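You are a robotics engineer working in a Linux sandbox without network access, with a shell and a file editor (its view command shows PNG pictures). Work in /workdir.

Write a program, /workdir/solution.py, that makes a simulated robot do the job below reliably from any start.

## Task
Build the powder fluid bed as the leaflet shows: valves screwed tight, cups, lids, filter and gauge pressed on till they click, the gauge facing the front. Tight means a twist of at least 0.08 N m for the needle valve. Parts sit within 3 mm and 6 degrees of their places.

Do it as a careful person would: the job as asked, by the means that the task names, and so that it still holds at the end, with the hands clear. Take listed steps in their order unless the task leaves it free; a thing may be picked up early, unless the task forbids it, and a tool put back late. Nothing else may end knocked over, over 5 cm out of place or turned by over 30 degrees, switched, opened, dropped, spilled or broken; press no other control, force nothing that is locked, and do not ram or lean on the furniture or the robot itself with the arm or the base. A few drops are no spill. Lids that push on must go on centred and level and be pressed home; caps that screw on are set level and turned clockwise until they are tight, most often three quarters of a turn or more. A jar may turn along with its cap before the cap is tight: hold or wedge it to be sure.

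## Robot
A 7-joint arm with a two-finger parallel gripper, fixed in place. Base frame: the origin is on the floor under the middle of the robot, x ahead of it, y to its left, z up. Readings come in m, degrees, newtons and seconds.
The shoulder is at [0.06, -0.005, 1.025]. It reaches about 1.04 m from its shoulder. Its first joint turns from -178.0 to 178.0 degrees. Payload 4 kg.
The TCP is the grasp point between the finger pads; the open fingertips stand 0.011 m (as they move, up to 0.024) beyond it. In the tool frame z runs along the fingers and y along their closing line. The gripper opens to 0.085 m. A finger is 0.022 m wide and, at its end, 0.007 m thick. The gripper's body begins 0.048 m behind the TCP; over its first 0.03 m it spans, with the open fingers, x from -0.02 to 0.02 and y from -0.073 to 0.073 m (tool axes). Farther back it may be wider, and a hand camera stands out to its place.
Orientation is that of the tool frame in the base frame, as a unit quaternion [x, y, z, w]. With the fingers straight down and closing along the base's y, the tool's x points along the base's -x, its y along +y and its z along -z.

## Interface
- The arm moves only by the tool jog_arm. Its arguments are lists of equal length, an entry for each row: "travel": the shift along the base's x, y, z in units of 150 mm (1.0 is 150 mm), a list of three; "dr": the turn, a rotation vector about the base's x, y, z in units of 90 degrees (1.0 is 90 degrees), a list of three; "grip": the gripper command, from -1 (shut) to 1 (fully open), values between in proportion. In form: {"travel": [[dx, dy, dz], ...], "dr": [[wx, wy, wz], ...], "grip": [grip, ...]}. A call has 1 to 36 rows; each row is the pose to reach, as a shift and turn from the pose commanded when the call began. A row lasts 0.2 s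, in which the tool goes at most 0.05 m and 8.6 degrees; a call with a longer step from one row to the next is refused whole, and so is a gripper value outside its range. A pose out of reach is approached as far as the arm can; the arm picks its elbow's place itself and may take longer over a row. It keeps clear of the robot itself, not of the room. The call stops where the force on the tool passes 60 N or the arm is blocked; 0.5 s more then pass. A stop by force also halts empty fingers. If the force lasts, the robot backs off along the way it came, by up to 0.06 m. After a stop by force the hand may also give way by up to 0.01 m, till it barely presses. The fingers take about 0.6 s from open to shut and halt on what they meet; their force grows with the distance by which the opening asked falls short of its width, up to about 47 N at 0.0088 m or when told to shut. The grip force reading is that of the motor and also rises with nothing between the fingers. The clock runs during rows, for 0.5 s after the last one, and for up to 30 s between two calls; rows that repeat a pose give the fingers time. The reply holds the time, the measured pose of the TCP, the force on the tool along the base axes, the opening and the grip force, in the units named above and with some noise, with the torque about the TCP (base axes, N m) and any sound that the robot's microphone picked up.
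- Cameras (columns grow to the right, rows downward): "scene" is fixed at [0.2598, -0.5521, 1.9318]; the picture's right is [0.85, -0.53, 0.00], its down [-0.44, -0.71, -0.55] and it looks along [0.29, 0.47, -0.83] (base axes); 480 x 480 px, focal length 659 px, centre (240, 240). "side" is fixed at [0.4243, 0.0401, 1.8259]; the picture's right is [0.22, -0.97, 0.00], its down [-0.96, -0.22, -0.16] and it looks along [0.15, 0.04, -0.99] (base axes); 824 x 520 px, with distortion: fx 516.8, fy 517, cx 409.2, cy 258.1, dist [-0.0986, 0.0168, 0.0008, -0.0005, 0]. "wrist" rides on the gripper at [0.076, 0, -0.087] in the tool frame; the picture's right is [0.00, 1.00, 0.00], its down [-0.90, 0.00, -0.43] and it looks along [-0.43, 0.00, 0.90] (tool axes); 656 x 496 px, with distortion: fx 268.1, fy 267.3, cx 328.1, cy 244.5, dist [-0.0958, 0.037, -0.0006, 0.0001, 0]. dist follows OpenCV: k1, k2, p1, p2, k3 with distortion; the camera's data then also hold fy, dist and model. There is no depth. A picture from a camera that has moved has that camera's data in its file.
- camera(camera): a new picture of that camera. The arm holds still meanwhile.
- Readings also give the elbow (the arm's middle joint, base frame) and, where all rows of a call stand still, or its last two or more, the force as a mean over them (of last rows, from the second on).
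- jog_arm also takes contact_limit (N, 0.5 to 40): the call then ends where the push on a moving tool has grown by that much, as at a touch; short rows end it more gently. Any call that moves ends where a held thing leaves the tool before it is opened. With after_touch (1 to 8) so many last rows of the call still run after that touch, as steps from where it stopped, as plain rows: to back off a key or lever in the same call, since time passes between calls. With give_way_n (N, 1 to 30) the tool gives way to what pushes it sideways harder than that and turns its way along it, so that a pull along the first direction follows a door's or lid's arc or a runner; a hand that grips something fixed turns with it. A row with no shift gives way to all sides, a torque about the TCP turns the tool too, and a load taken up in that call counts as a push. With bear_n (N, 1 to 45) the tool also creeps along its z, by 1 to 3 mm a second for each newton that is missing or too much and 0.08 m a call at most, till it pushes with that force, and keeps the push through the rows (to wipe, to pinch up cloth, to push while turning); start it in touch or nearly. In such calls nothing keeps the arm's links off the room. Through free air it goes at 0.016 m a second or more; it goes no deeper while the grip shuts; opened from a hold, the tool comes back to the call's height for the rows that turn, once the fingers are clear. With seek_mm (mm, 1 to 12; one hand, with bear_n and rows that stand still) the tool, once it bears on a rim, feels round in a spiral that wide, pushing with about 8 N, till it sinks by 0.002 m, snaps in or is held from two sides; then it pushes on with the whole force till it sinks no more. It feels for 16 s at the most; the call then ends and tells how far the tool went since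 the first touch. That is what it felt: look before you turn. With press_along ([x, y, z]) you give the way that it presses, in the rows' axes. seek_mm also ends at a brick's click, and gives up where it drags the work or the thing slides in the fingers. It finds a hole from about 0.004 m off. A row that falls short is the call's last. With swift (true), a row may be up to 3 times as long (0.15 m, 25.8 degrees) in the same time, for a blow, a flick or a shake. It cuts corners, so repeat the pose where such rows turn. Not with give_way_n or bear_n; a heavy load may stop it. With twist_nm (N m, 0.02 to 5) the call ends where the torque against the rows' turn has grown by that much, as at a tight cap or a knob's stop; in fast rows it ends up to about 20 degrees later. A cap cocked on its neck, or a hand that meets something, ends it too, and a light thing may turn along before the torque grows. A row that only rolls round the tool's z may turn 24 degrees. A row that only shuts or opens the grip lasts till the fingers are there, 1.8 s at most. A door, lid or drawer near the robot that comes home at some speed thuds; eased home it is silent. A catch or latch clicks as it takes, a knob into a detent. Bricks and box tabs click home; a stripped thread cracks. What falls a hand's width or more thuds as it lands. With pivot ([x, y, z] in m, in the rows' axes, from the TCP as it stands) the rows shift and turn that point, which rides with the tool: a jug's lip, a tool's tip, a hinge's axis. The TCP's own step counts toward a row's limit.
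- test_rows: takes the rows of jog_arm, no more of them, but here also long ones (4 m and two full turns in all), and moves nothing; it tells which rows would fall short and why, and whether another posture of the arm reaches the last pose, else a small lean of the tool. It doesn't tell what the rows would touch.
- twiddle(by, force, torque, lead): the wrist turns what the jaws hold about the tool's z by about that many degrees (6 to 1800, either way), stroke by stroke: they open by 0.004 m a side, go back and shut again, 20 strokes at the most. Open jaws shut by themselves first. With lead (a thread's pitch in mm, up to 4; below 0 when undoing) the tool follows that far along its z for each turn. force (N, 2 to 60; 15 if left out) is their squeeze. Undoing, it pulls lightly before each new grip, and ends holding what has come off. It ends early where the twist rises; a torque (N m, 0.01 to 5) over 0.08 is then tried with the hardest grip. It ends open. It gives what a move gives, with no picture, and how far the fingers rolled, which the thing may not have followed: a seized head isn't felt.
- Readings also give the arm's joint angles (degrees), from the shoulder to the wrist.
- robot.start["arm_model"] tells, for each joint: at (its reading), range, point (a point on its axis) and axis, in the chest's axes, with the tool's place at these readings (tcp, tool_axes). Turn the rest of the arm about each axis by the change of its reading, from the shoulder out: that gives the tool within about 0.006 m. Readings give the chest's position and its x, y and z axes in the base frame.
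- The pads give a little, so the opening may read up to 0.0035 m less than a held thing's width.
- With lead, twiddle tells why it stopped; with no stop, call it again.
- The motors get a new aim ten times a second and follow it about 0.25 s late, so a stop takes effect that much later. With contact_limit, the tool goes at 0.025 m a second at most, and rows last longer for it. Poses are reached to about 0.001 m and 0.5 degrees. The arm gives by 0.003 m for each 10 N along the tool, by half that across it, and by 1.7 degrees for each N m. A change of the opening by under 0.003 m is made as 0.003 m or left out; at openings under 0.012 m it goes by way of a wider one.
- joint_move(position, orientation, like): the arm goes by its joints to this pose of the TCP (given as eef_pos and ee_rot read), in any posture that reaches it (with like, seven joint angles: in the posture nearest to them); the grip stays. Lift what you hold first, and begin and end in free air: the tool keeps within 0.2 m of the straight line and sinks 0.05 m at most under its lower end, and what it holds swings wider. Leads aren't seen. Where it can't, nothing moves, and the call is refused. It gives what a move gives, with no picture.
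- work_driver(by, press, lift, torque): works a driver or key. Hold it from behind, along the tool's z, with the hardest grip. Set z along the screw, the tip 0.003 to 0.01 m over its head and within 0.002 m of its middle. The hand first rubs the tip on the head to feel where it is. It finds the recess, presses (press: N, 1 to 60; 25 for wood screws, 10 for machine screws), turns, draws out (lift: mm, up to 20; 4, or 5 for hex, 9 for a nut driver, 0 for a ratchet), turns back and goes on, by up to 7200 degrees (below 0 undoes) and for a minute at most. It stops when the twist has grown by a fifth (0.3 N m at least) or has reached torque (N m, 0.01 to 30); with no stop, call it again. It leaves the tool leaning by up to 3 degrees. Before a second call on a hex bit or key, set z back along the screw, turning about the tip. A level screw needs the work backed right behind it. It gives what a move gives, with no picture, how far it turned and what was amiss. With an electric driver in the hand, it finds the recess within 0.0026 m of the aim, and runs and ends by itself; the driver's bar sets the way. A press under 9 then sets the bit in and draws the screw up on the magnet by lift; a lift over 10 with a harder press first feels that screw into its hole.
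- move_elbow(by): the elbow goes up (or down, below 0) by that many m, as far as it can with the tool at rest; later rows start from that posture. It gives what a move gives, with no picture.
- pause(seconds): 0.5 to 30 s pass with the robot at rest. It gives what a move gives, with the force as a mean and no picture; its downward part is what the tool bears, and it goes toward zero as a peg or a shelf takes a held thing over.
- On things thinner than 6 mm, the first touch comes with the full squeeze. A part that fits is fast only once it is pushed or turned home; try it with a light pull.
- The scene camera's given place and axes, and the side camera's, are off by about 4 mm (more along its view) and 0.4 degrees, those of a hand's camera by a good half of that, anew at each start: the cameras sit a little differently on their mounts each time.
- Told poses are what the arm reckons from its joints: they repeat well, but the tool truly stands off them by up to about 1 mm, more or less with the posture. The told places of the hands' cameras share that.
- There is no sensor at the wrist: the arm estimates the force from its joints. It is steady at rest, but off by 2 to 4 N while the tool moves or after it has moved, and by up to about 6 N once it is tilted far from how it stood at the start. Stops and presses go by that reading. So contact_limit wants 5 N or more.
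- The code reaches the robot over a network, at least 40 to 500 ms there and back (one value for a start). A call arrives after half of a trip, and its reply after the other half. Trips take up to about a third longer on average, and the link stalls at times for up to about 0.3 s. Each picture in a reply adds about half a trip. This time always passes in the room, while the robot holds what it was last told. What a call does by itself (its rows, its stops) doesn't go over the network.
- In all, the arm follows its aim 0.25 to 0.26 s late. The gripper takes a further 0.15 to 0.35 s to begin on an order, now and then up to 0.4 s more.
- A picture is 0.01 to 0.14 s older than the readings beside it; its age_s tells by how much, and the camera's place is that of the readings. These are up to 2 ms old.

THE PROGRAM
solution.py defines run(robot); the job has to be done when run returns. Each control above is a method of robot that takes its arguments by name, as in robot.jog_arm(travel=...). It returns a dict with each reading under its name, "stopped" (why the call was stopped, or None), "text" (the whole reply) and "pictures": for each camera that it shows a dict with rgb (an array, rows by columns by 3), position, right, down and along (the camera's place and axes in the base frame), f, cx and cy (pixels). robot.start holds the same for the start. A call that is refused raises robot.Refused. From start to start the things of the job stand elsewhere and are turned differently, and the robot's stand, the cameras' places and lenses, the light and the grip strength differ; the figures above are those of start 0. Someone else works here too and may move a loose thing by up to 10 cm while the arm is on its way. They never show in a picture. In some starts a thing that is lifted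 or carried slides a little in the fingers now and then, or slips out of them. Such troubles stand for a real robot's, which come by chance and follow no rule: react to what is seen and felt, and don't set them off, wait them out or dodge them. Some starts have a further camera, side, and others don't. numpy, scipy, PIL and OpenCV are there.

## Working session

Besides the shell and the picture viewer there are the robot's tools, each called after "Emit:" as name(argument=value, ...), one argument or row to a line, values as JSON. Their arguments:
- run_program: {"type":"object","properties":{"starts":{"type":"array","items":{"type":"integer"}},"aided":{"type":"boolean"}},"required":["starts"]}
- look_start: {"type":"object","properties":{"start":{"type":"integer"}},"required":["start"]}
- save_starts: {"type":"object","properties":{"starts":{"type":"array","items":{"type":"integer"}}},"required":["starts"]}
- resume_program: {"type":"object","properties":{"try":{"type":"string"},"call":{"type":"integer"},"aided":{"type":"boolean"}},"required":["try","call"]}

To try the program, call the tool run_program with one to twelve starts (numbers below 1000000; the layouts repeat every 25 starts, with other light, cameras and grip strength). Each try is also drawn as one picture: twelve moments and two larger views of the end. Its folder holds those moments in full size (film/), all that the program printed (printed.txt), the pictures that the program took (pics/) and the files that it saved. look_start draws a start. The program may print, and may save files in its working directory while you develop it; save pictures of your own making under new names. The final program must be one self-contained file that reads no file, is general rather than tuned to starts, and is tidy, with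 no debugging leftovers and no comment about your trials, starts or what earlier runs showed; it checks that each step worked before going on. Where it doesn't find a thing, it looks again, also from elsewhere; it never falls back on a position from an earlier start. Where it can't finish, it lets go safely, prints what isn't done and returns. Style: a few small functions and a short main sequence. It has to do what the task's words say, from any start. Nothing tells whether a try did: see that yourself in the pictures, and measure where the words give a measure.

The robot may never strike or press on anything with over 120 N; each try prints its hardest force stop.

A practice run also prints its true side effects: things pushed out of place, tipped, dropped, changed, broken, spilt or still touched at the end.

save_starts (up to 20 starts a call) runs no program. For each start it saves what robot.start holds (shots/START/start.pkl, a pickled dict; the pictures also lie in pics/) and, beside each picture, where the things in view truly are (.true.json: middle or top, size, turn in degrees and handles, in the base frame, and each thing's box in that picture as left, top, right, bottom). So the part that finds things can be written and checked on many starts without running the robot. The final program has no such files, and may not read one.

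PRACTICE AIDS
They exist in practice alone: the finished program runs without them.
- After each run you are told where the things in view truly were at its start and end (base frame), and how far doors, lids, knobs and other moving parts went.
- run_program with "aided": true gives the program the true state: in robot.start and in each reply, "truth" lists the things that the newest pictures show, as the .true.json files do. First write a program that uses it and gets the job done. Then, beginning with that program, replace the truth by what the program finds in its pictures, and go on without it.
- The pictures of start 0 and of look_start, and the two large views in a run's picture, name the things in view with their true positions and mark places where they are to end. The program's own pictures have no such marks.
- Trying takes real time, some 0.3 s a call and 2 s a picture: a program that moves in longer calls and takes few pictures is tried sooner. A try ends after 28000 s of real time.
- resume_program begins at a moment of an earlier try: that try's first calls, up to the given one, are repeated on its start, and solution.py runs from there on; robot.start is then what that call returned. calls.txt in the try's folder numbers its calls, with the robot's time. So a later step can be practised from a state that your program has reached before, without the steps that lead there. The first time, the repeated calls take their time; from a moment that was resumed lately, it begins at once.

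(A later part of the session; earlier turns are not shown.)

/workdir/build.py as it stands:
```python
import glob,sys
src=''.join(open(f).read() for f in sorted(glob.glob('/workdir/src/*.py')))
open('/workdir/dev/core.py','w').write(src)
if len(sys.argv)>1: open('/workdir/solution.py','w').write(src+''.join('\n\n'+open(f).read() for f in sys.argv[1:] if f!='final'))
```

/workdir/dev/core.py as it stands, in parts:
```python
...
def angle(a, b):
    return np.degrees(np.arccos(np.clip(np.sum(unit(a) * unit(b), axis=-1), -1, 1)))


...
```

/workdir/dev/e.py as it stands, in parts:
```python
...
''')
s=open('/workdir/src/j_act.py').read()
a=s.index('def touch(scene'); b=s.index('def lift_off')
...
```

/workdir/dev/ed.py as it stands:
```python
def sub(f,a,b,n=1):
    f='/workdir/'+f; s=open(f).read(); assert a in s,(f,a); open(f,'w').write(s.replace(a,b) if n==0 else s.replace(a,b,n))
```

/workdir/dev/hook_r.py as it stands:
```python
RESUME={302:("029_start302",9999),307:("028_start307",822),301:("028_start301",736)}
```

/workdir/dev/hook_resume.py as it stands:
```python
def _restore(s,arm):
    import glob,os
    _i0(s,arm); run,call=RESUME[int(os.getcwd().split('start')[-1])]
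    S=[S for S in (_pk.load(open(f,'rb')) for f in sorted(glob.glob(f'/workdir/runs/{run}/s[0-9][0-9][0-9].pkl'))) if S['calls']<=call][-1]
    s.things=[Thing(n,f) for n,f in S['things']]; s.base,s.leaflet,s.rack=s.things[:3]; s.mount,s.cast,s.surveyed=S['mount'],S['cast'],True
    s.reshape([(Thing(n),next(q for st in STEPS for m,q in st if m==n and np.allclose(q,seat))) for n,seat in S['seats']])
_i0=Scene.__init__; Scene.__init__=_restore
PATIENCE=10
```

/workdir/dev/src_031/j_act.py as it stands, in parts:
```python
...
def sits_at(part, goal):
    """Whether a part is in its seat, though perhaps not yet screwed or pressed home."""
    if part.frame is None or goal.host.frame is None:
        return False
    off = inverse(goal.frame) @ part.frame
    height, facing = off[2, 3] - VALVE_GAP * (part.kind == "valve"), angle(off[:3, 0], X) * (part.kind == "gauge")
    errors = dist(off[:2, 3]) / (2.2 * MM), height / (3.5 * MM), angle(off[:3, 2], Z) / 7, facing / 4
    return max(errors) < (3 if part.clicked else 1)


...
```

View /workdir/v/a.png

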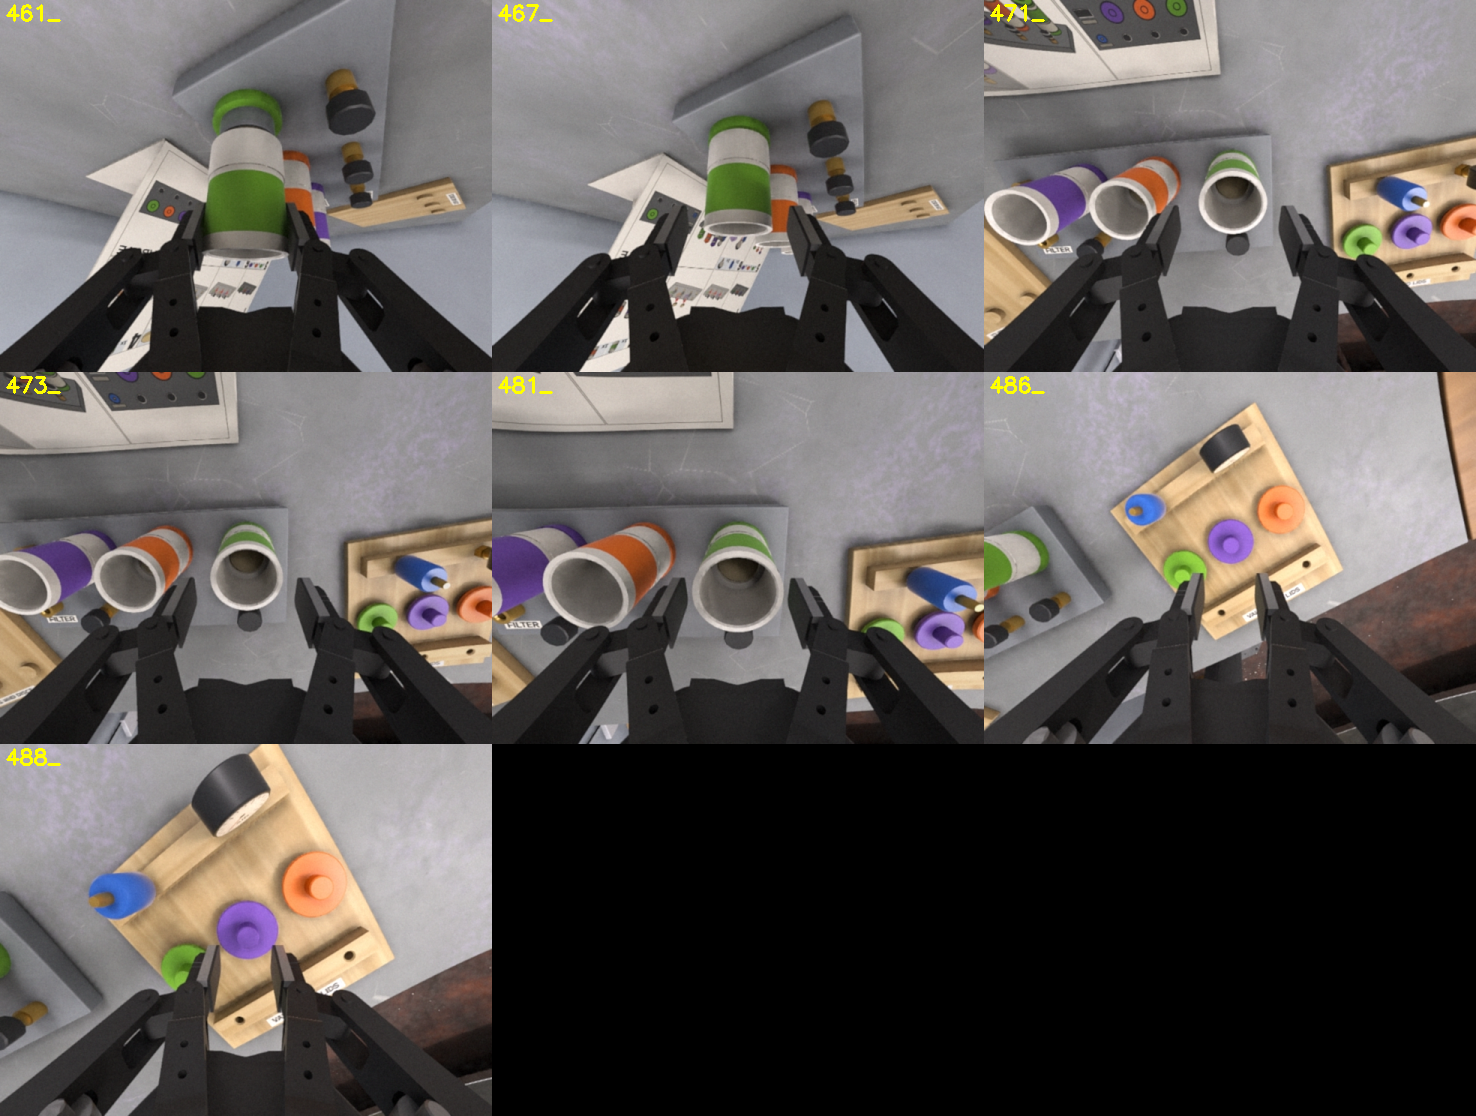

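View /workdir/v/b.png

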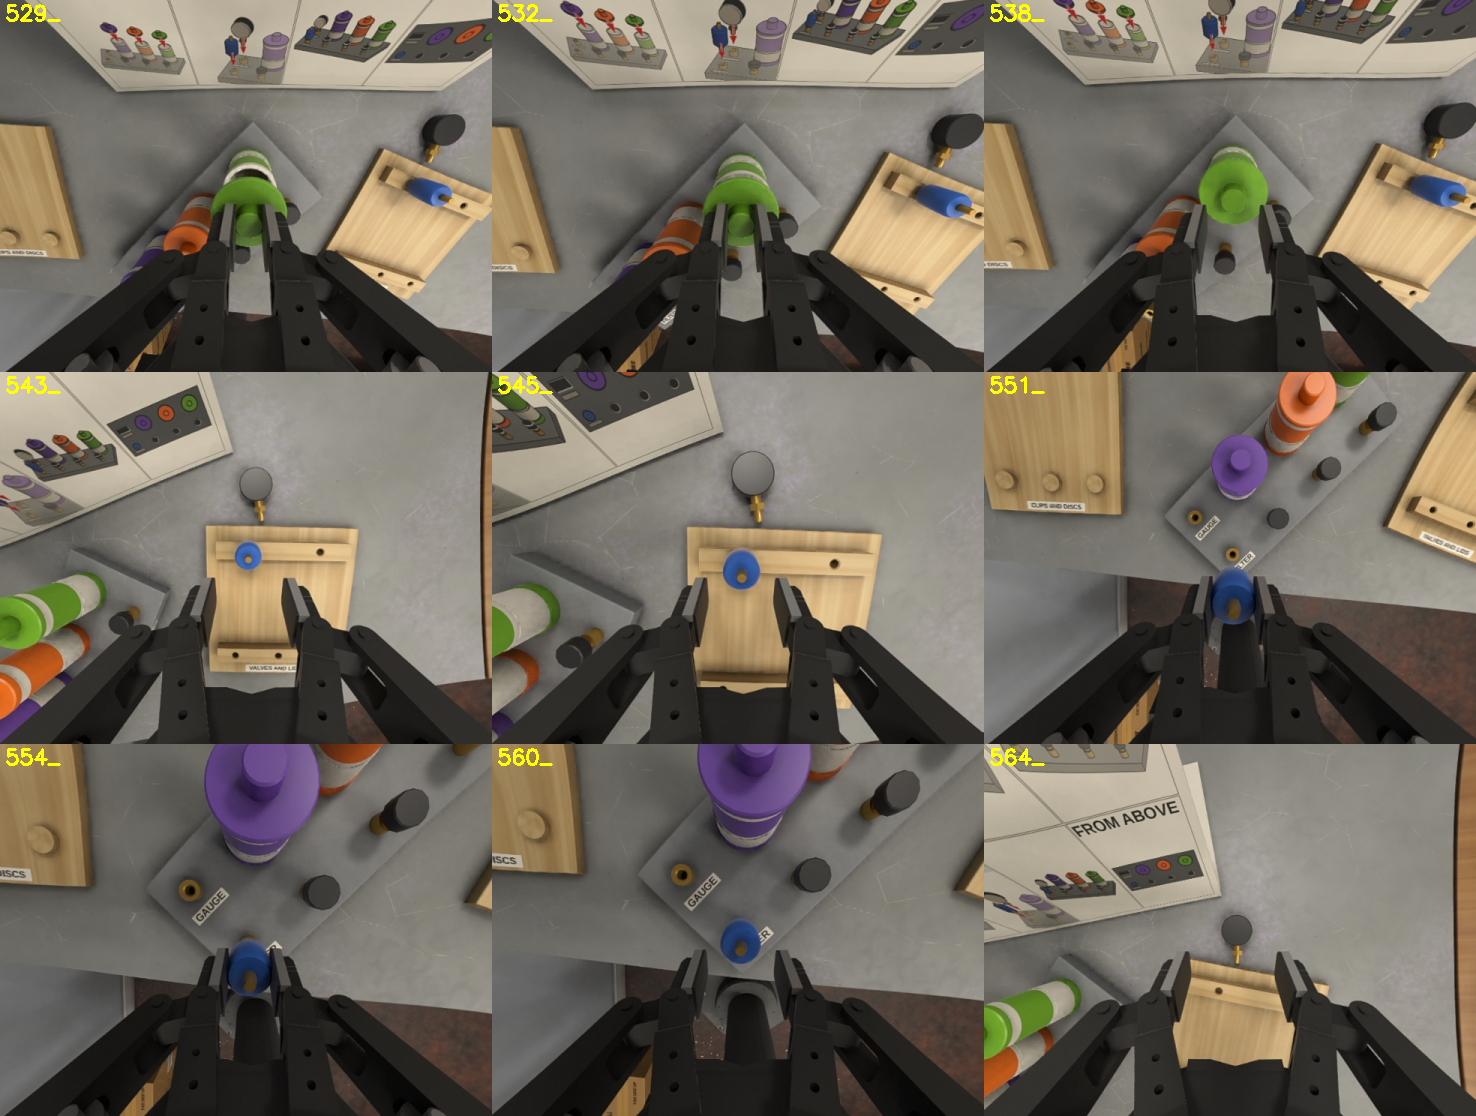

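```bash
cd /workdir; cat > dev/sheet.py <<'EOF'
import sys,glob,cv2,numpy as np
run,a,b=sys.argv[1],int(sys.argv[2]),int(sys.argv[3]); out=sys.argv[4] if len(sys.argv)>4 else 'a'
calls=[int(l.split()[0]) for l in open(f'/workdir/runs/{run}/calls.txt') if 'camera' in l]
fs=sorted(glob.glob(f'/workdir/runs/{run}/pics/*_wrist.png'))[1:]; print(len(calls),len(fs))
ims=[cv2.putText(cv2.resize(cv2.imread(f),(492,372),interpolation=cv2.INTER_AREA),f'{c} ({f.split("/")[-1][:3]})',(5,20),0,.7,(0,255,255),2) for c,f in zip(calls,fs) if a<=c<=b][:6]
while len(ims)%3: ims.append(ims[0]*0)
cv2.imwrite(f'/workdir/v/{out}.png',np.vstack([np.hstack(ims[i:i+3]) for i in range(0,len(ims),3)]))
EOF
python3 dev/sheet.py 031_start1001 463 486 a; python3 dev/sheet.py 031_start1004 540 566 b
```

```text
102 102
96 96
```

View /workdir/v/a.png

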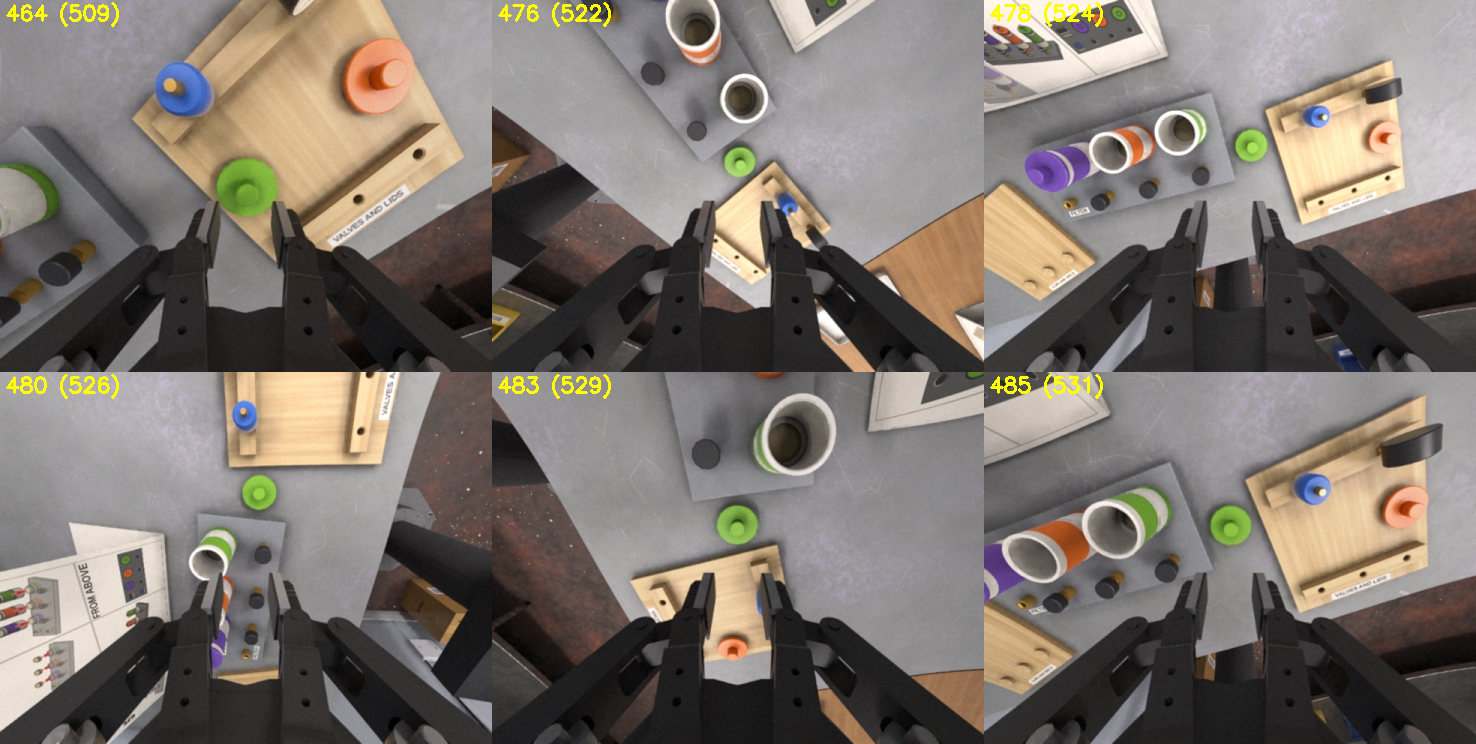

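View /workdir/v/b.png

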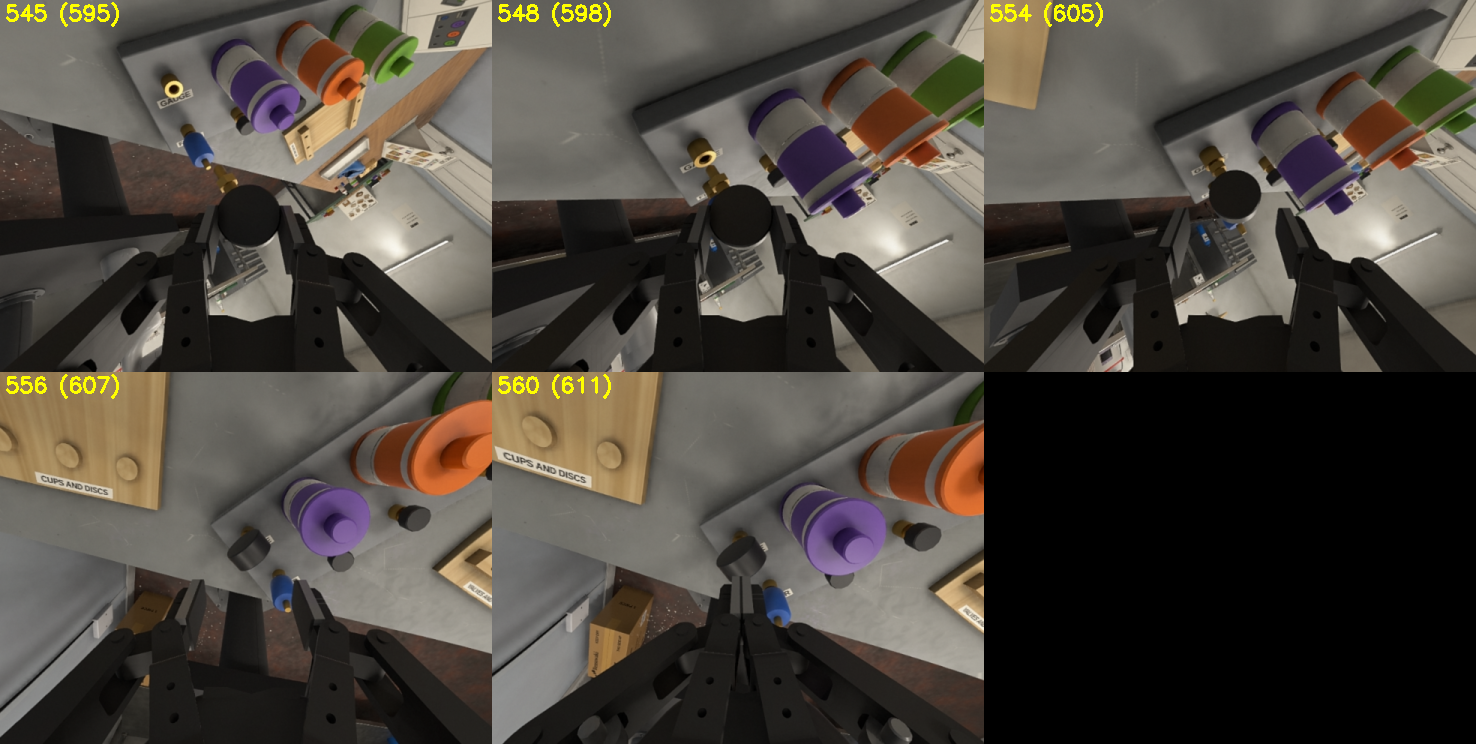

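```bash
cd /workdir; cat > dev/e1.py <<'EOF'
from ed import sub
sub('src/j_act.py','angle(off[:3, 2], Z) / 7, facing / 4','angle(off[:3, 2], Z) / 7, facing / 3')
EOF
python3 dev/e1.py; python3 build.py dev/hook.py dev/hook2.py dev/hook_r.py dev/hook_resume.py
```

```text
(no output)
```

Emit:
resume_program(
  try="028_start307",
  call=818,
  aided=true,
)

```text
start 307: the program ran to its end; ended at 2455 s after 135 calls; force stops 0; side effects: none; picture: runs/032_start307/film.png
truly, at the start (base frame, m): fluid bed base middle [0.709, 0.054, 0.765], turned -87.0 degrees; porous disc middle [0.623, 0.422, 0.763], turned 0.0 degrees; porous disc middle [0.624, 0.356, 0.763], turned 0.0 degrees; porous disc middle [0.624, 0.29, 0.763], turned 0.0 degrees; powder cup middle [0.771, 0.31, 0.777], turned -95.0 degrees; cup lid middle [0.657, -0.267, 0.765], turned -89.0 degrees; needle valve middle [0.586, -0.209, 0.772], turned -89.0 degrees; powder cup middle [0.76, 0.417, 0.788], turned -90.0 degrees; cup lid middle [0.658, -0.333, 0.765], turned -89.0 degrees; needle valve middle [0.587, -0.269, 0.772], turned -89.0 degrees; powder cup middle [0.7, 0.357, 0.788], turned -90.0 degrees; cup lid middle [0.649, -0.183, 0.765], turned -21.0 degrees; needle valve middle [0.588, -0.329, 0.772], turned -89.0 degrees; air gauge middle [0.735, -0.311, 0.787], turned -89.0 degrees; air filter middle [0.734, -0.221, 0.788], turned -89.0 degrees; valve and lid board middle [0.655, -0.268, 0.753], turned -89.0 degrees
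truly, at the end (base frame, m): fluid bed base middle [0.71, 0.054, 0.765], turned -87.0 degrees; porous disc middle [0.747, -0.059, 0.791], turned -45.0 degrees; porous disc middle [0.742, 0.025, 0.791], turned -54.0 degrees; porous disc middle [0.737, 0.11, 0.791], turned -28.0 degrees; powder cup middle [0.737, 0.11, 0.81], turned 43.0 degrees; cup lid middle [0.737, 0.11, 0.853], turned -60.0 degrees; needle valve middle [0.672, 0.021, 0.783], turned -72.0 degrees; powder cup middle [0.742, 0.025, 0.81], turned -111.0 degrees; cup lid middle [0.742, 0.025, 0.853], turned -69.0 degrees; needle valve middle [0.677, -0.064, 0.783], turned -67.0 degrees; powder cup middle [0.747, -0.059, 0.81], turned -127.0 degrees; cup lid middle [0.747, -0.059, 0.853], turned -19.0 degrees; needle valve middle [0.667, 0.106, 0.783], turned -56.0 degrees; air gauge middle [0.737, 0.183, 0.799], turned -86.0 degrees; air filter middle [0.667, 0.179, 0.8], turned -57.0 degrees; valve and lid board middle [0.652, -0.269, 0.753], turned -89.0 degrees
The fluid bed is built.
cpu 276 calls 135 t 2454.7
```

```bash
cd /workdir; grep -E "PLAN|DRAG|RECOVER|TAKE|LOWER|ATTACH|SITS|INSPECT|PRESS" runs/032_start307/log.txt | cut -c1-150 | head -40; python3 build.py final; python3 -c "import ast;ast.parse(open('solution.py').read())"; awk 'length>120' solution.py | wc -l; cp -r src dev/src_033; grep -n -i -E "truth|pickle|open\(|debug|start [0-9]|trial run" solution.py
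```

```text
PLAN 2.9s cost inf
DRAG None
PLAN 1.0s cost inf
DRAG None
PLAN 1.1s cost inf
DRAG None
PLAN 1.1s cost inf
DRAG None
PLAN 1.0s cost 17.8 gauge [699.9, 28.1, 779.0] pitch 60 w39 open 55 holdcost 5.9 -> rack board [587.0, -330.0, 754.0] tilt 0
TAKE True
LOWER gauge True gap [0.1, 0.8, -1.1] lean 61 roll 40
PLAN 0.0s cost 3.5 gauge [586.8, -330.3, 787.4] pitch 15 w20 open 36 holdcost 2.1 -> base [739.0, 183.0, 767.0] tilt 0
TAKE True
LOWER gauge True gap [-0.1, 0.7, 0.7] lean 15 roll -85
SITS True gauge [-0.7, -0.1, 2.0] 0
SITS True gauge [-0.7, -0.1, 2.0] 0
ATTACH gauge
0
```

Emit:
run_program(
  starts=[255,1006,1007,1008,1009,1010,1011],
)

```text
start 255: the program ran to its end; ended at 1080 s after 553 calls; force stops 0; side effects: none; picture: runs/033_start255/film.png
truly, at the start (base frame, m): fluid bed base middle [0.568, -0.08, 0.765], turned -35.0 degrees; porous disc middle [0.471, 0.288, 0.763], turned 13.0 degrees; porous disc middle [0.485, 0.224, 0.763], turned 13.0 degrees; porous disc middle [0.5, 0.159, 0.763], turned 13.0 degrees; powder cup middle [0.631, 0.195, 0.788], turned -77.0 degrees; cup lid middle [0.565, -0.368, 0.765], turned -101.0 degrees; needle valve middle [0.508, -0.295, 0.772], turned -101.0 degrees; powder cup middle [0.605, 0.312, 0.788], turned -77.0 degrees; cup lid middle [0.552, -0.432, 0.765], turned -101.0 degrees; needle valve middle [0.497, -0.354, 0.772], turned -101.0 degrees; powder cup middle [0.538, 0.263, 0.777], turned 115.0 degrees; cup lid middle [0.578, -0.303, 0.765], turned -101.0 degrees; needle valve middle [0.485, -0.413, 0.772], turned -101.0 degrees; air gauge middle [0.633, -0.427, 0.787], turned -101.0 degrees; air filter middle [0.651, -0.339, 0.788], turned -101.0 degrees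; valve and lid board middle [0.563, -0.367, 0.753], turned -101.0 degrees
truly, at the end (base frame, m): fluid bed base middle [0.568, -0.081, 0.765], turned -35.0 degrees; porous disc middle [0.679, -0.123, 0.791], turned -14.0 degrees; porous disc middle [0.541, -0.025, 0.791], turned -26.0 degrees; porous disc middle [0.61, -0.074, 0.791], turned -9.0 degrees; powder cup middle [0.541, -0.025, 0.81], turned -104.0 degrees; cup lid middle [0.541, -0.025, 0.853], turned -66.0 degrees; needle valve middle [0.5, -0.082, 0.783], turned -67.0 degrees; powder cup middle [0.61, -0.074, 0.81], turned -120.0 degrees; cup lid middle [0.61, -0.074, 0.853], turned -74.0 degrees; needle valve middle [0.639, -0.18, 0.783], turned -70.0 degrees; powder cup middle [0.679, -0.123, 0.81], turned -117.0 degrees; cup lid middle [0.679, -0.123, 0.853], turned -72.0 degrees; needle valve middle [0.569, -0.131, 0.783], turned -62.0 degrees; air gauge middle [0.484, 0.021, 0.799], turned -35.0 degrees; air filter middle [0.443, -0.036, 0.8], turned -80.0 degrees; cup and disc board middle [0.552, 0.239, 0.749], turned -77.0 degrees
The fluid bed is built.

start 1006: the program ran to its end; ended at 1174 s after 573 calls; force stops 0; side effects: none; picture: runs/033_start1006/film.png
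truly, at the start (base frame, m): fluid bed base middle [0.576, 0.034, 0.765], turned -165.0 degrees; porous disc middle [0.515, 0.331, 0.763], turned 7.0 degrees; porous disc middle [0.523, 0.265, 0.763], turned 7.0 degrees; porous disc middle [0.532, 0.2, 0.763], turned 7.0 degrees; powder cup middle [0.666, 0.223, 0.788], turned -83.0 degrees; cup lid middle [0.578, -0.296, 0.765], turned -80.0 degrees; needle valve middle [0.499, -0.249, 0.772], turned -80.0 degrees; powder cup middle [0.651, 0.342, 0.788], turned -83.0 degrees; cup lid middle [0.589, -0.362, 0.765], turned -80.0 degrees; needle valve middle [0.48, -0.316, 0.765], turned -17.0 degrees; powder cup middle [0.599, 0.275, 0.788], turned -83.0 degrees; cup lid middle [0.566, -0.231, 0.765], turned -81.0 degrees; needle valve middle [0.519, -0.367, 0.772], turned -80.0 degrees; air gauge middle [0.662, -0.328, 0.787], turned -80.0 degrees; air filter middle [0.606, -0.223, 0.766], turned 177.0 degrees; valve and lid board middle [0.576, -0.297, 0.753], turned -80.0 degrees
truly, at the end (base frame, m): fluid bed base middle [0.576, 0.033, 0.765], turned -165.0 degrees; porous disc middle [0.637, 0.019, 0.791], turned -27.0 degrees; porous disc middle [0.473, -0.026, 0.791], turned -11.0 degrees; porous disc middle [0.555, -0.004, 0.791], turned -17.0 degrees; powder cup middle [0.637, 0.019, 0.81], turned -106.0 degrees; cup lid middle [0.637, 0.019, 0.853], turned -56.0 degrees; needle valve middle [0.537, 0.064, 0.783], turned -34.0 degrees; powder cup middle [0.555, -0.004, 0.81], turned -99.0 degrees; cup lid middle [0.555, -0.004, 0.853], turned -46.0 degrees; needle valve middle [0.455, 0.041, 0.783], turned -56.0 degrees; powder cup middle [0.473, -0.026, 0.81], turned -106.0 degrees; cup lid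 middle [0.473, -0.026, 0.853], turned -64.0 degrees; needle valve middle [0.618, 0.086, 0.783], turned -31.0 degrees; air gauge middle [0.709, 0.033, 0.799], turned -165.0 degrees; air filter middle [0.69, 0.101, 0.8], turned -164.0 degrees; cup and disc board middle [0.591, 0.274, 0.749], turned -83.0 degrees
The fluid bed is built.

start 1007: the program ran to its end; ended at 1095 s after 595 calls; force stops 0; side effects: none; picture: runs/033_start1007/film.png
truly, at the start (base frame, m): fluid bed base middle [0.709, 0.054, 0.765], turned -87.0 degrees; porous disc middle [0.623, 0.422, 0.763], turned 0.0 degrees; porous disc middle [0.624, 0.356, 0.763], turned 0.0 degrees; porous disc middle [0.624, 0.29, 0.763], turned 0.0 degrees; powder cup middle [0.771, 0.31, 0.777], turned -95.0 degrees; cup lid middle [0.657, -0.267, 0.765], turned -89.0 degrees; needle valve middle [0.586, -0.209, 0.772], turned -89.0 degrees; powder cup middle [0.76, 0.417, 0.788], turned -90.0 degrees; cup lid middle [0.658, -0.333, 0.765], turned -89.0 degrees; needle valve middle [0.587, -0.269, 0.772], turned -89.0 degrees; powder cup middle [0.7, 0.357, 0.788], turned -90.0 degrees; cup lid middle [0.649, -0.183, 0.765], turned -21.0 degrees; needle valve middle [0.588, -0.329, 0.772], turned -89.0 degrees; air gauge middle [0.735, -0.311, 0.787], turned -89.0 degrees; air filter middle [0.734, -0.221, 0.788], turned -89.0 degrees; cup and disc board middle [0.692, 0.357, 0.749], turned -90.0 degrees
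truly, at the end (base frame, m): fluid bed base middle [0.709, 0.054, 0.765], turned -87.0 degrees; porous disc middle [0.745, -0.059, 0.791], turned -39.0 degrees; porous disc middle [0.74, 0.026, 0.791], turned -33.0 degrees; porous disc middle [0.736, 0.11, 0.791], turned -30.0 degrees; powder cup middle [0.736, 0.11, 0.81], turned -93.0 degrees; cup lid middle [0.736, 0.11, 0.853], turned -62.0 degrees; needle valve middle [0.675, -0.063, 0.783], turned -65.0 degrees; powder cup middle [0.741, 0.025, 0.81], turned -107.0 degrees; cup lid middle [0.741, 0.025, 0.853], turned -62.0 degrees; needle valve middle [0.671, 0.021, 0.783], turned -58.0 degrees; powder cup middle [0.745, -0.059, 0.81], turned -136.0 degrees; cup lid middle [0.745, -0.059, 0.853], turned -21.0 degrees; needle valve middle [0.666, 0.106, 0.783], turned -60.0 degrees; air gauge middle [0.737, 0.183, 0.799], turned -88.0 degrees; air filter middle [0.667, 0.18, 0.8], turned -37.0 degrees; valve and lid board middle [0.654, -0.268, 0.753], turned -89.0 degrees
Trying again: the fingers did not get the disc.
The fluid bed is built.

start 1008: the program ran to its end; ended at 1221 s after 635 calls; force stops 0; side effects: none; picture: runs/033_start1008/film.png
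truly, at the start (base frame, m): fluid bed base middle [0.673, 0.083, 0.765], turned -93.0 degrees; porous disc middle [0.539, 0.455, 0.763], turned 10.0 degrees; porous disc middle [0.55, 0.39, 0.763], turned 10.0 degrees; porous disc middle [0.561, 0.325, 0.763], turned 10.0 degrees; powder cup middle [0.716, 0.334, 0.777], turned 92.0 degrees; cup lid middle [0.618, -0.23, 0.765], turned -95.0 degrees; needle valve middle [0.554, -0.164, 0.772], turned -95.0 degrees; powder cup middle [0.674, 0.472, 0.788], turned -80.0 degrees; cup lid middle [0.612, -0.296, 0.765], turned -95.0 degrees; needle valve middle [0.548, -0.223, 0.772], turned -95.0 degrees; powder cup middle [0.625, 0.403, 0.788], turned -80.0 degrees; cup lid middle [0.624, -0.164, 0.765], turned -95.0 degrees; needle valve middle [0.518, -0.262, 0.765], turned 27.0 degrees; air gauge middle [0.691, -0.282, 0.787], turned -95.0 degrees; air filter middle [0.7, -0.193, 0.788], turned -95.0 degrees; valve and lid board middle [0.616, -0.23, 0.753], turned -95.0 degrees
truly, at the end (base frame, m): fluid bed base middle [0.671, 0.083, 0.765], turned -92.0 degrees; porous disc middle [0.697, -0.033, 0.791], turned -34.0 degrees; porous disc middle [0.7, 0.051, 0.791], turned -28.0 degrees; porous disc middle [0.704, 0.137, 0.791], turned -6.0 degrees; powder cup middle [0.703, 0.136, 0.81], turned -176.0 degrees; cup lid middle [0.703, 0.136, 0.853], turned -64.0 degrees; needle valve middle [0.63, 0.054, 0.783], turned -77.0 degrees; powder cup middle [0.7, 0.052, 0.81], turned -120.0 degrees; cup lid middle [0.7, 0.052, 0.853], turned -68.0 degrees; needle valve middle [0.633, 0.139, 0.783], turned -62.0 degrees; powder cup middle [0.697, -0.033, 0.81], turned -130.0 degrees; cup lid middle [0.697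, -0.033, 0.853], turned -73.0 degrees; needle valve middle [0.627, -0.031, 0.783], turned -149.0 degrees; air gauge middle [0.711, 0.209, 0.799], turned -92.0 degrees; air filter middle [0.641, 0.212, 0.8], turned -61.0 degrees; valve and lid board middle [0.616, -0.23, 0.753], turned -95.0 degrees
Trying again: the fingers did not get the orange lid.
The fluid bed is built.

start 1009: the program ran to its end; ended at 1370 s after 671 calls; force stops 0; side effects: none; picture: runs/033_start1009/film.png
truly, at the start (base frame, m): fluid bed base middle [0.717, 0.058, 0.765], turned -5.0 degrees; porous disc middle [0.623, 0.445, 0.763], turned 12.0 degrees; porous disc middle [0.636, 0.38, 0.763], turned 12.0 degrees; porous disc middle [0.65, 0.316, 0.763], turned 12.0 degrees; powder cup middle [0.782, 0.349, 0.788], turned -78.0 degrees; cup lid middle [0.7, -0.177, 0.765], turned -83.0 degrees; needle valve middle [0.623, -0.126, 0.772], turned -83.0 degrees; powder cup middle [0.757, 0.467, 0.788], turned -78.0 degrees; cup lid middle [0.708, -0.243, 0.765], turned -83.0 degrees; needle valve middle [0.63, -0.186, 0.772], turned -83.0 degrees; powder cup middle [0.711, 0.396, 0.788], turned -78.0 degrees; cup lid middle [0.692, -0.112, 0.765], turned -83.0 degrees; needle valve middle [0.638, -0.245, 0.772], turned -83.0 degrees; air gauge middle [0.783, -0.212, 0.787], turned -83.0 degrees; air filter middle [0.743, -0.111, 0.766], turned -178.0 degrees
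truly, at the end (base frame, m): fluid bed base middle [0.716, 0.058, 0.765], turned -5.0 degrees; porous disc middle [0.721, 0.463, 0.757], turned -19.0 degrees; porous disc middle [0.748, 0.084, 0.791], turned -18.0 degrees; porous disc middle [0.663, 0.093, 0.791], turned -10.0 degrees; powder cup middle [0.782, 0.349, 0.788], turned -78.0 degrees; cup lid middle [0.7, -0.177, 0.765], turned -83.0 degrees; needle valve middle [0.657, 0.023, 0.783], turned -76.0 degrees; powder cup middle [0.762, 0.206, 0.776], turned -86.0 degrees; cup lid middle [0.708, -0.243, 0.765], turned -83.0 degrees; needle valve middle [0.742, 0.015, 0.783], turned -62.0 degrees; powder cup middle [0.687, 0.191, 0.776], turned -90.0 degrees; cup lid middle [0.692, -0.112, 0.765], turned -83.0 degrees; needle valve middle [0.826, 0.007, 0.783], turned -53.0 degrees; air gauge middle [0.783, -0.212, 0.787], turned -83.0 degrees; air filter middle [0.741, -0.111, 0.766], turned -176.0 degrees; valve and lid board middle [0.698, -0.177, 0.753], turned -83.0 degrees
Trying again: the fingers did not get the disc.
Trying again: the fingers did not get the disc.
Trying again: the fingers did not get the disc.
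Trying again: the fingers did not get the disc.
Trying again: the fingers did not get the disc.
Trying again: the fingers did not get the disc.
Trying again: the fingers did not get the disc.
Trying again: the fingers did not get the disc.
Trying again: the fingers did not get the disc.
Not done: disc, disc, disc, purple cup, orange cup, green cup, purple lid, orange lid, green lid, filter, gauge

start 1010: the program ran to its end; ended at 1103 s after 590 calls; force stops 0; side effects: none; picture: runs/033_start1010/film.png
truly, at the start (base frame, m): fluid bed base middle [0.674, 0.042, 0.765], turned -167.0 degrees; porous disc middle [0.59, 0.358, 0.763], turned -2.0 degrees; porous disc middle [0.588, 0.292, 0.763], turned -2.0 degrees; porous disc middle [0.586, 0.226, 0.763], turned -2.0 degrees; powder cup middle [0.723, 0.229, 0.788], turned -92.0 degrees; cup lid middle [0.694, -0.319, 0.765], turned -83.0 degrees; needle valve middle [0.617, -0.269, 0.772], turned -83.0 degrees; powder cup middle [0.726, 0.349, 0.788], turned -92.0 degrees; cup lid middle [0.702, -0.385, 0.765], turned -83.0 degrees; needle valve middle [0.625, -0.328, 0.772], turned -83.0 degrees; powder cup middle [0.664, 0.29, 0.788], turned -92.0 degrees; cup lid middle [0.686, -0.254, 0.765], turned -83.0 degrees; needle valve middle [0.601, -0.38, 0.765], turned -36.0 degrees; air gauge middle [0.777, -0.354, 0.787], turned -83.0 degrees; air filter middle [0.766, -0.265, 0.788], turned -83.0 degrees; valve and lid board middle [0.692, -0.32, 0.753], turned -83.0 degrees
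truly, at the end (base frame, m): fluid bed base middle [0.674, 0.04, 0.765], turned -167.0 degrees; porous disc middle [0.568, -0.015, 0.791], turned -65.0 degrees; porous disc middle [0.651, 0.004, 0.791], turned -34.0 degrees; porous disc middle [0.734, 0.023, 0.791], turned -85.0 degrees; powder cup middle [0.734, 0.024, 0.81], turned -111.0 degrees; cup lid middle [0.734, 0.024, 0.853], turned -60.0 degrees; needle valve middle [0.718, 0.092, 0.783], turned -44.0 degrees; powder cup middle [0.652, 0.004, 0.81], turned -117.0 degrees; cup lid middle [0.652, 0.004, 0.853], turned -54.0 degrees; needle valve middle [0.636, 0.072, 0.783], turned -49.0 degrees; powder cup middle [0.569, -0.015, 0.81], turned -119.0 degrees; cup lid middle [0.569, -0.015, 0.853], turned -69.0 degrees; needle valve middle [0.553, 0.053, 0.783], turned -53.0 degrees; air gauge middle [0.807, 0.035, 0.799], turned -167.0 degrees; air filter middle [0.791, 0.103, 0.8], turned -38.0 degrees; cup and disc board middle [0.656, 0.291, 0.749], turned -92.0 degrees
The fluid bed is built.

start 1011: the program ran to its end; ended at 1367 s after 684 calls; force stops 0; side effects: none; picture: runs/033_start1011/film.png
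truly, at the start (base frame, m): fluid bed base middle [0.674, 0.134, 0.765], turned -12.0 degrees; porous disc middle [0.593, 0.48, 0.763], turned -10.0 degrees; porous disc middle [0.581, 0.415, 0.763], turned -10.0 degrees; porous disc middle [0.57, 0.35, 0.763], turned -10.0 degrees; powder cup middle [0.726, 0.347, 0.777], turned 56.0 degrees; cup lid middle [0.655, -0.16, 0.765], turned -65.0 degrees; needle valve middle [0.567, -0.136, 0.772], turned -65.0 degrees; powder cup middle [0.738, 0.448, 0.777], turned 131.0 degrees; cup lid middle [0.683, -0.22, 0.765], turned -65.0 degrees; needle valve middle [0.592, -0.19, 0.772], turned -65.0 degrees; powder cup middle [0.656, 0.402, 0.788], turned -100.0 degrees; cup lid middle [0.627, -0.1, 0.765], turned -65.0 degrees; needle valve middle [0.617, -0.244, 0.772], turned -65.0 degrees; air gauge middle [0.745, -0.168, 0.787], turned -65.0 degrees; air filter middle [0.677, -0.098, 0.766], turned -176.0 degrees; valve and lid board middle [0.654, -0.161, 0.753], turned -65.0 degrees
truly, at the end (base frame, m): fluid bed base middle [0.674, 0.135, 0.765], turned -12.0 degrees; porous disc middle [0.793, 0.142, 0.791], turned -39.0 degrees; porous disc middle [0.71, 0.159, 0.791], turned -16.0 degrees; porous disc middle [0.626, 0.176, 0.791], turned -14.0 degrees; powder cup middle [0.626, 0.176, 0.81], turned -63.0 degrees; cup lid middle [0.626, 0.176, 0.853], turned -25.0 degrees; needle valve middle [0.696, 0.09, 0.783], turned -44.0 degrees; powder cup middle [0.71, 0.159, 0.81], turned -73.0 degrees; cup lid middle [0.71, 0.159, 0.853], turned -36.0 degrees; needle valve middle [0.779, 0.073, 0.783], turned -43.0 degrees; powder cup middle [0.793, 0.141, 0.81], turned -109.0 degrees; cup lid middle [0.793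, 0.141, 0.853], turned -41.0 degrees; needle valve middle [0.612, 0.107, 0.783], turned -18.0 degrees; air gauge middle [0.556, 0.196, 0.799], turned -12.0 degrees; air filter middle [0.542, 0.127, 0.8], turned -56.0 degrees; valve and lid board middle [0.654, -0.161, 0.753], turned -65.0 degrees
Trying again: the fingers did not get the disc.
The fluid bed is built.
```

```bash
cd /workdir; for s in 1007 1008 1009 1011; do echo $s $(grep joint_move runs/033_start$s/calls.txt | cut -d' ' -f1); done; grep -c "did not get" runs/0[12]*/printed.txt | grep -v ':0'; c=$(grep joint_move runs/033_start1009/calls.txt | sed -n 2p | cut -d' ' -f1); python3 dev/sheet.py 033_start1009 $((c-14)) $((c+10)) a; c=$(grep joint_move runs/033_start1009/calls.txt | sed -n 9p | cut -d' ' -f1); python3 dev/sheet.py 033_start1009 $((c-14)) $((c+10)) b
```

```text
1007 1 350 595
1008 1 249 470 518 635
1009 1 370 400 430 460 490 520 550 599 669 671
1011 1 396 684
runs/014_start25/printed.txt:1
runs/014_start29/printed.txt:1
runs/014_start32/printed.txt:6
runs/015_start59/printed.txt:1
runs/028_start306/printed.txt:4
143 143
143 143
```

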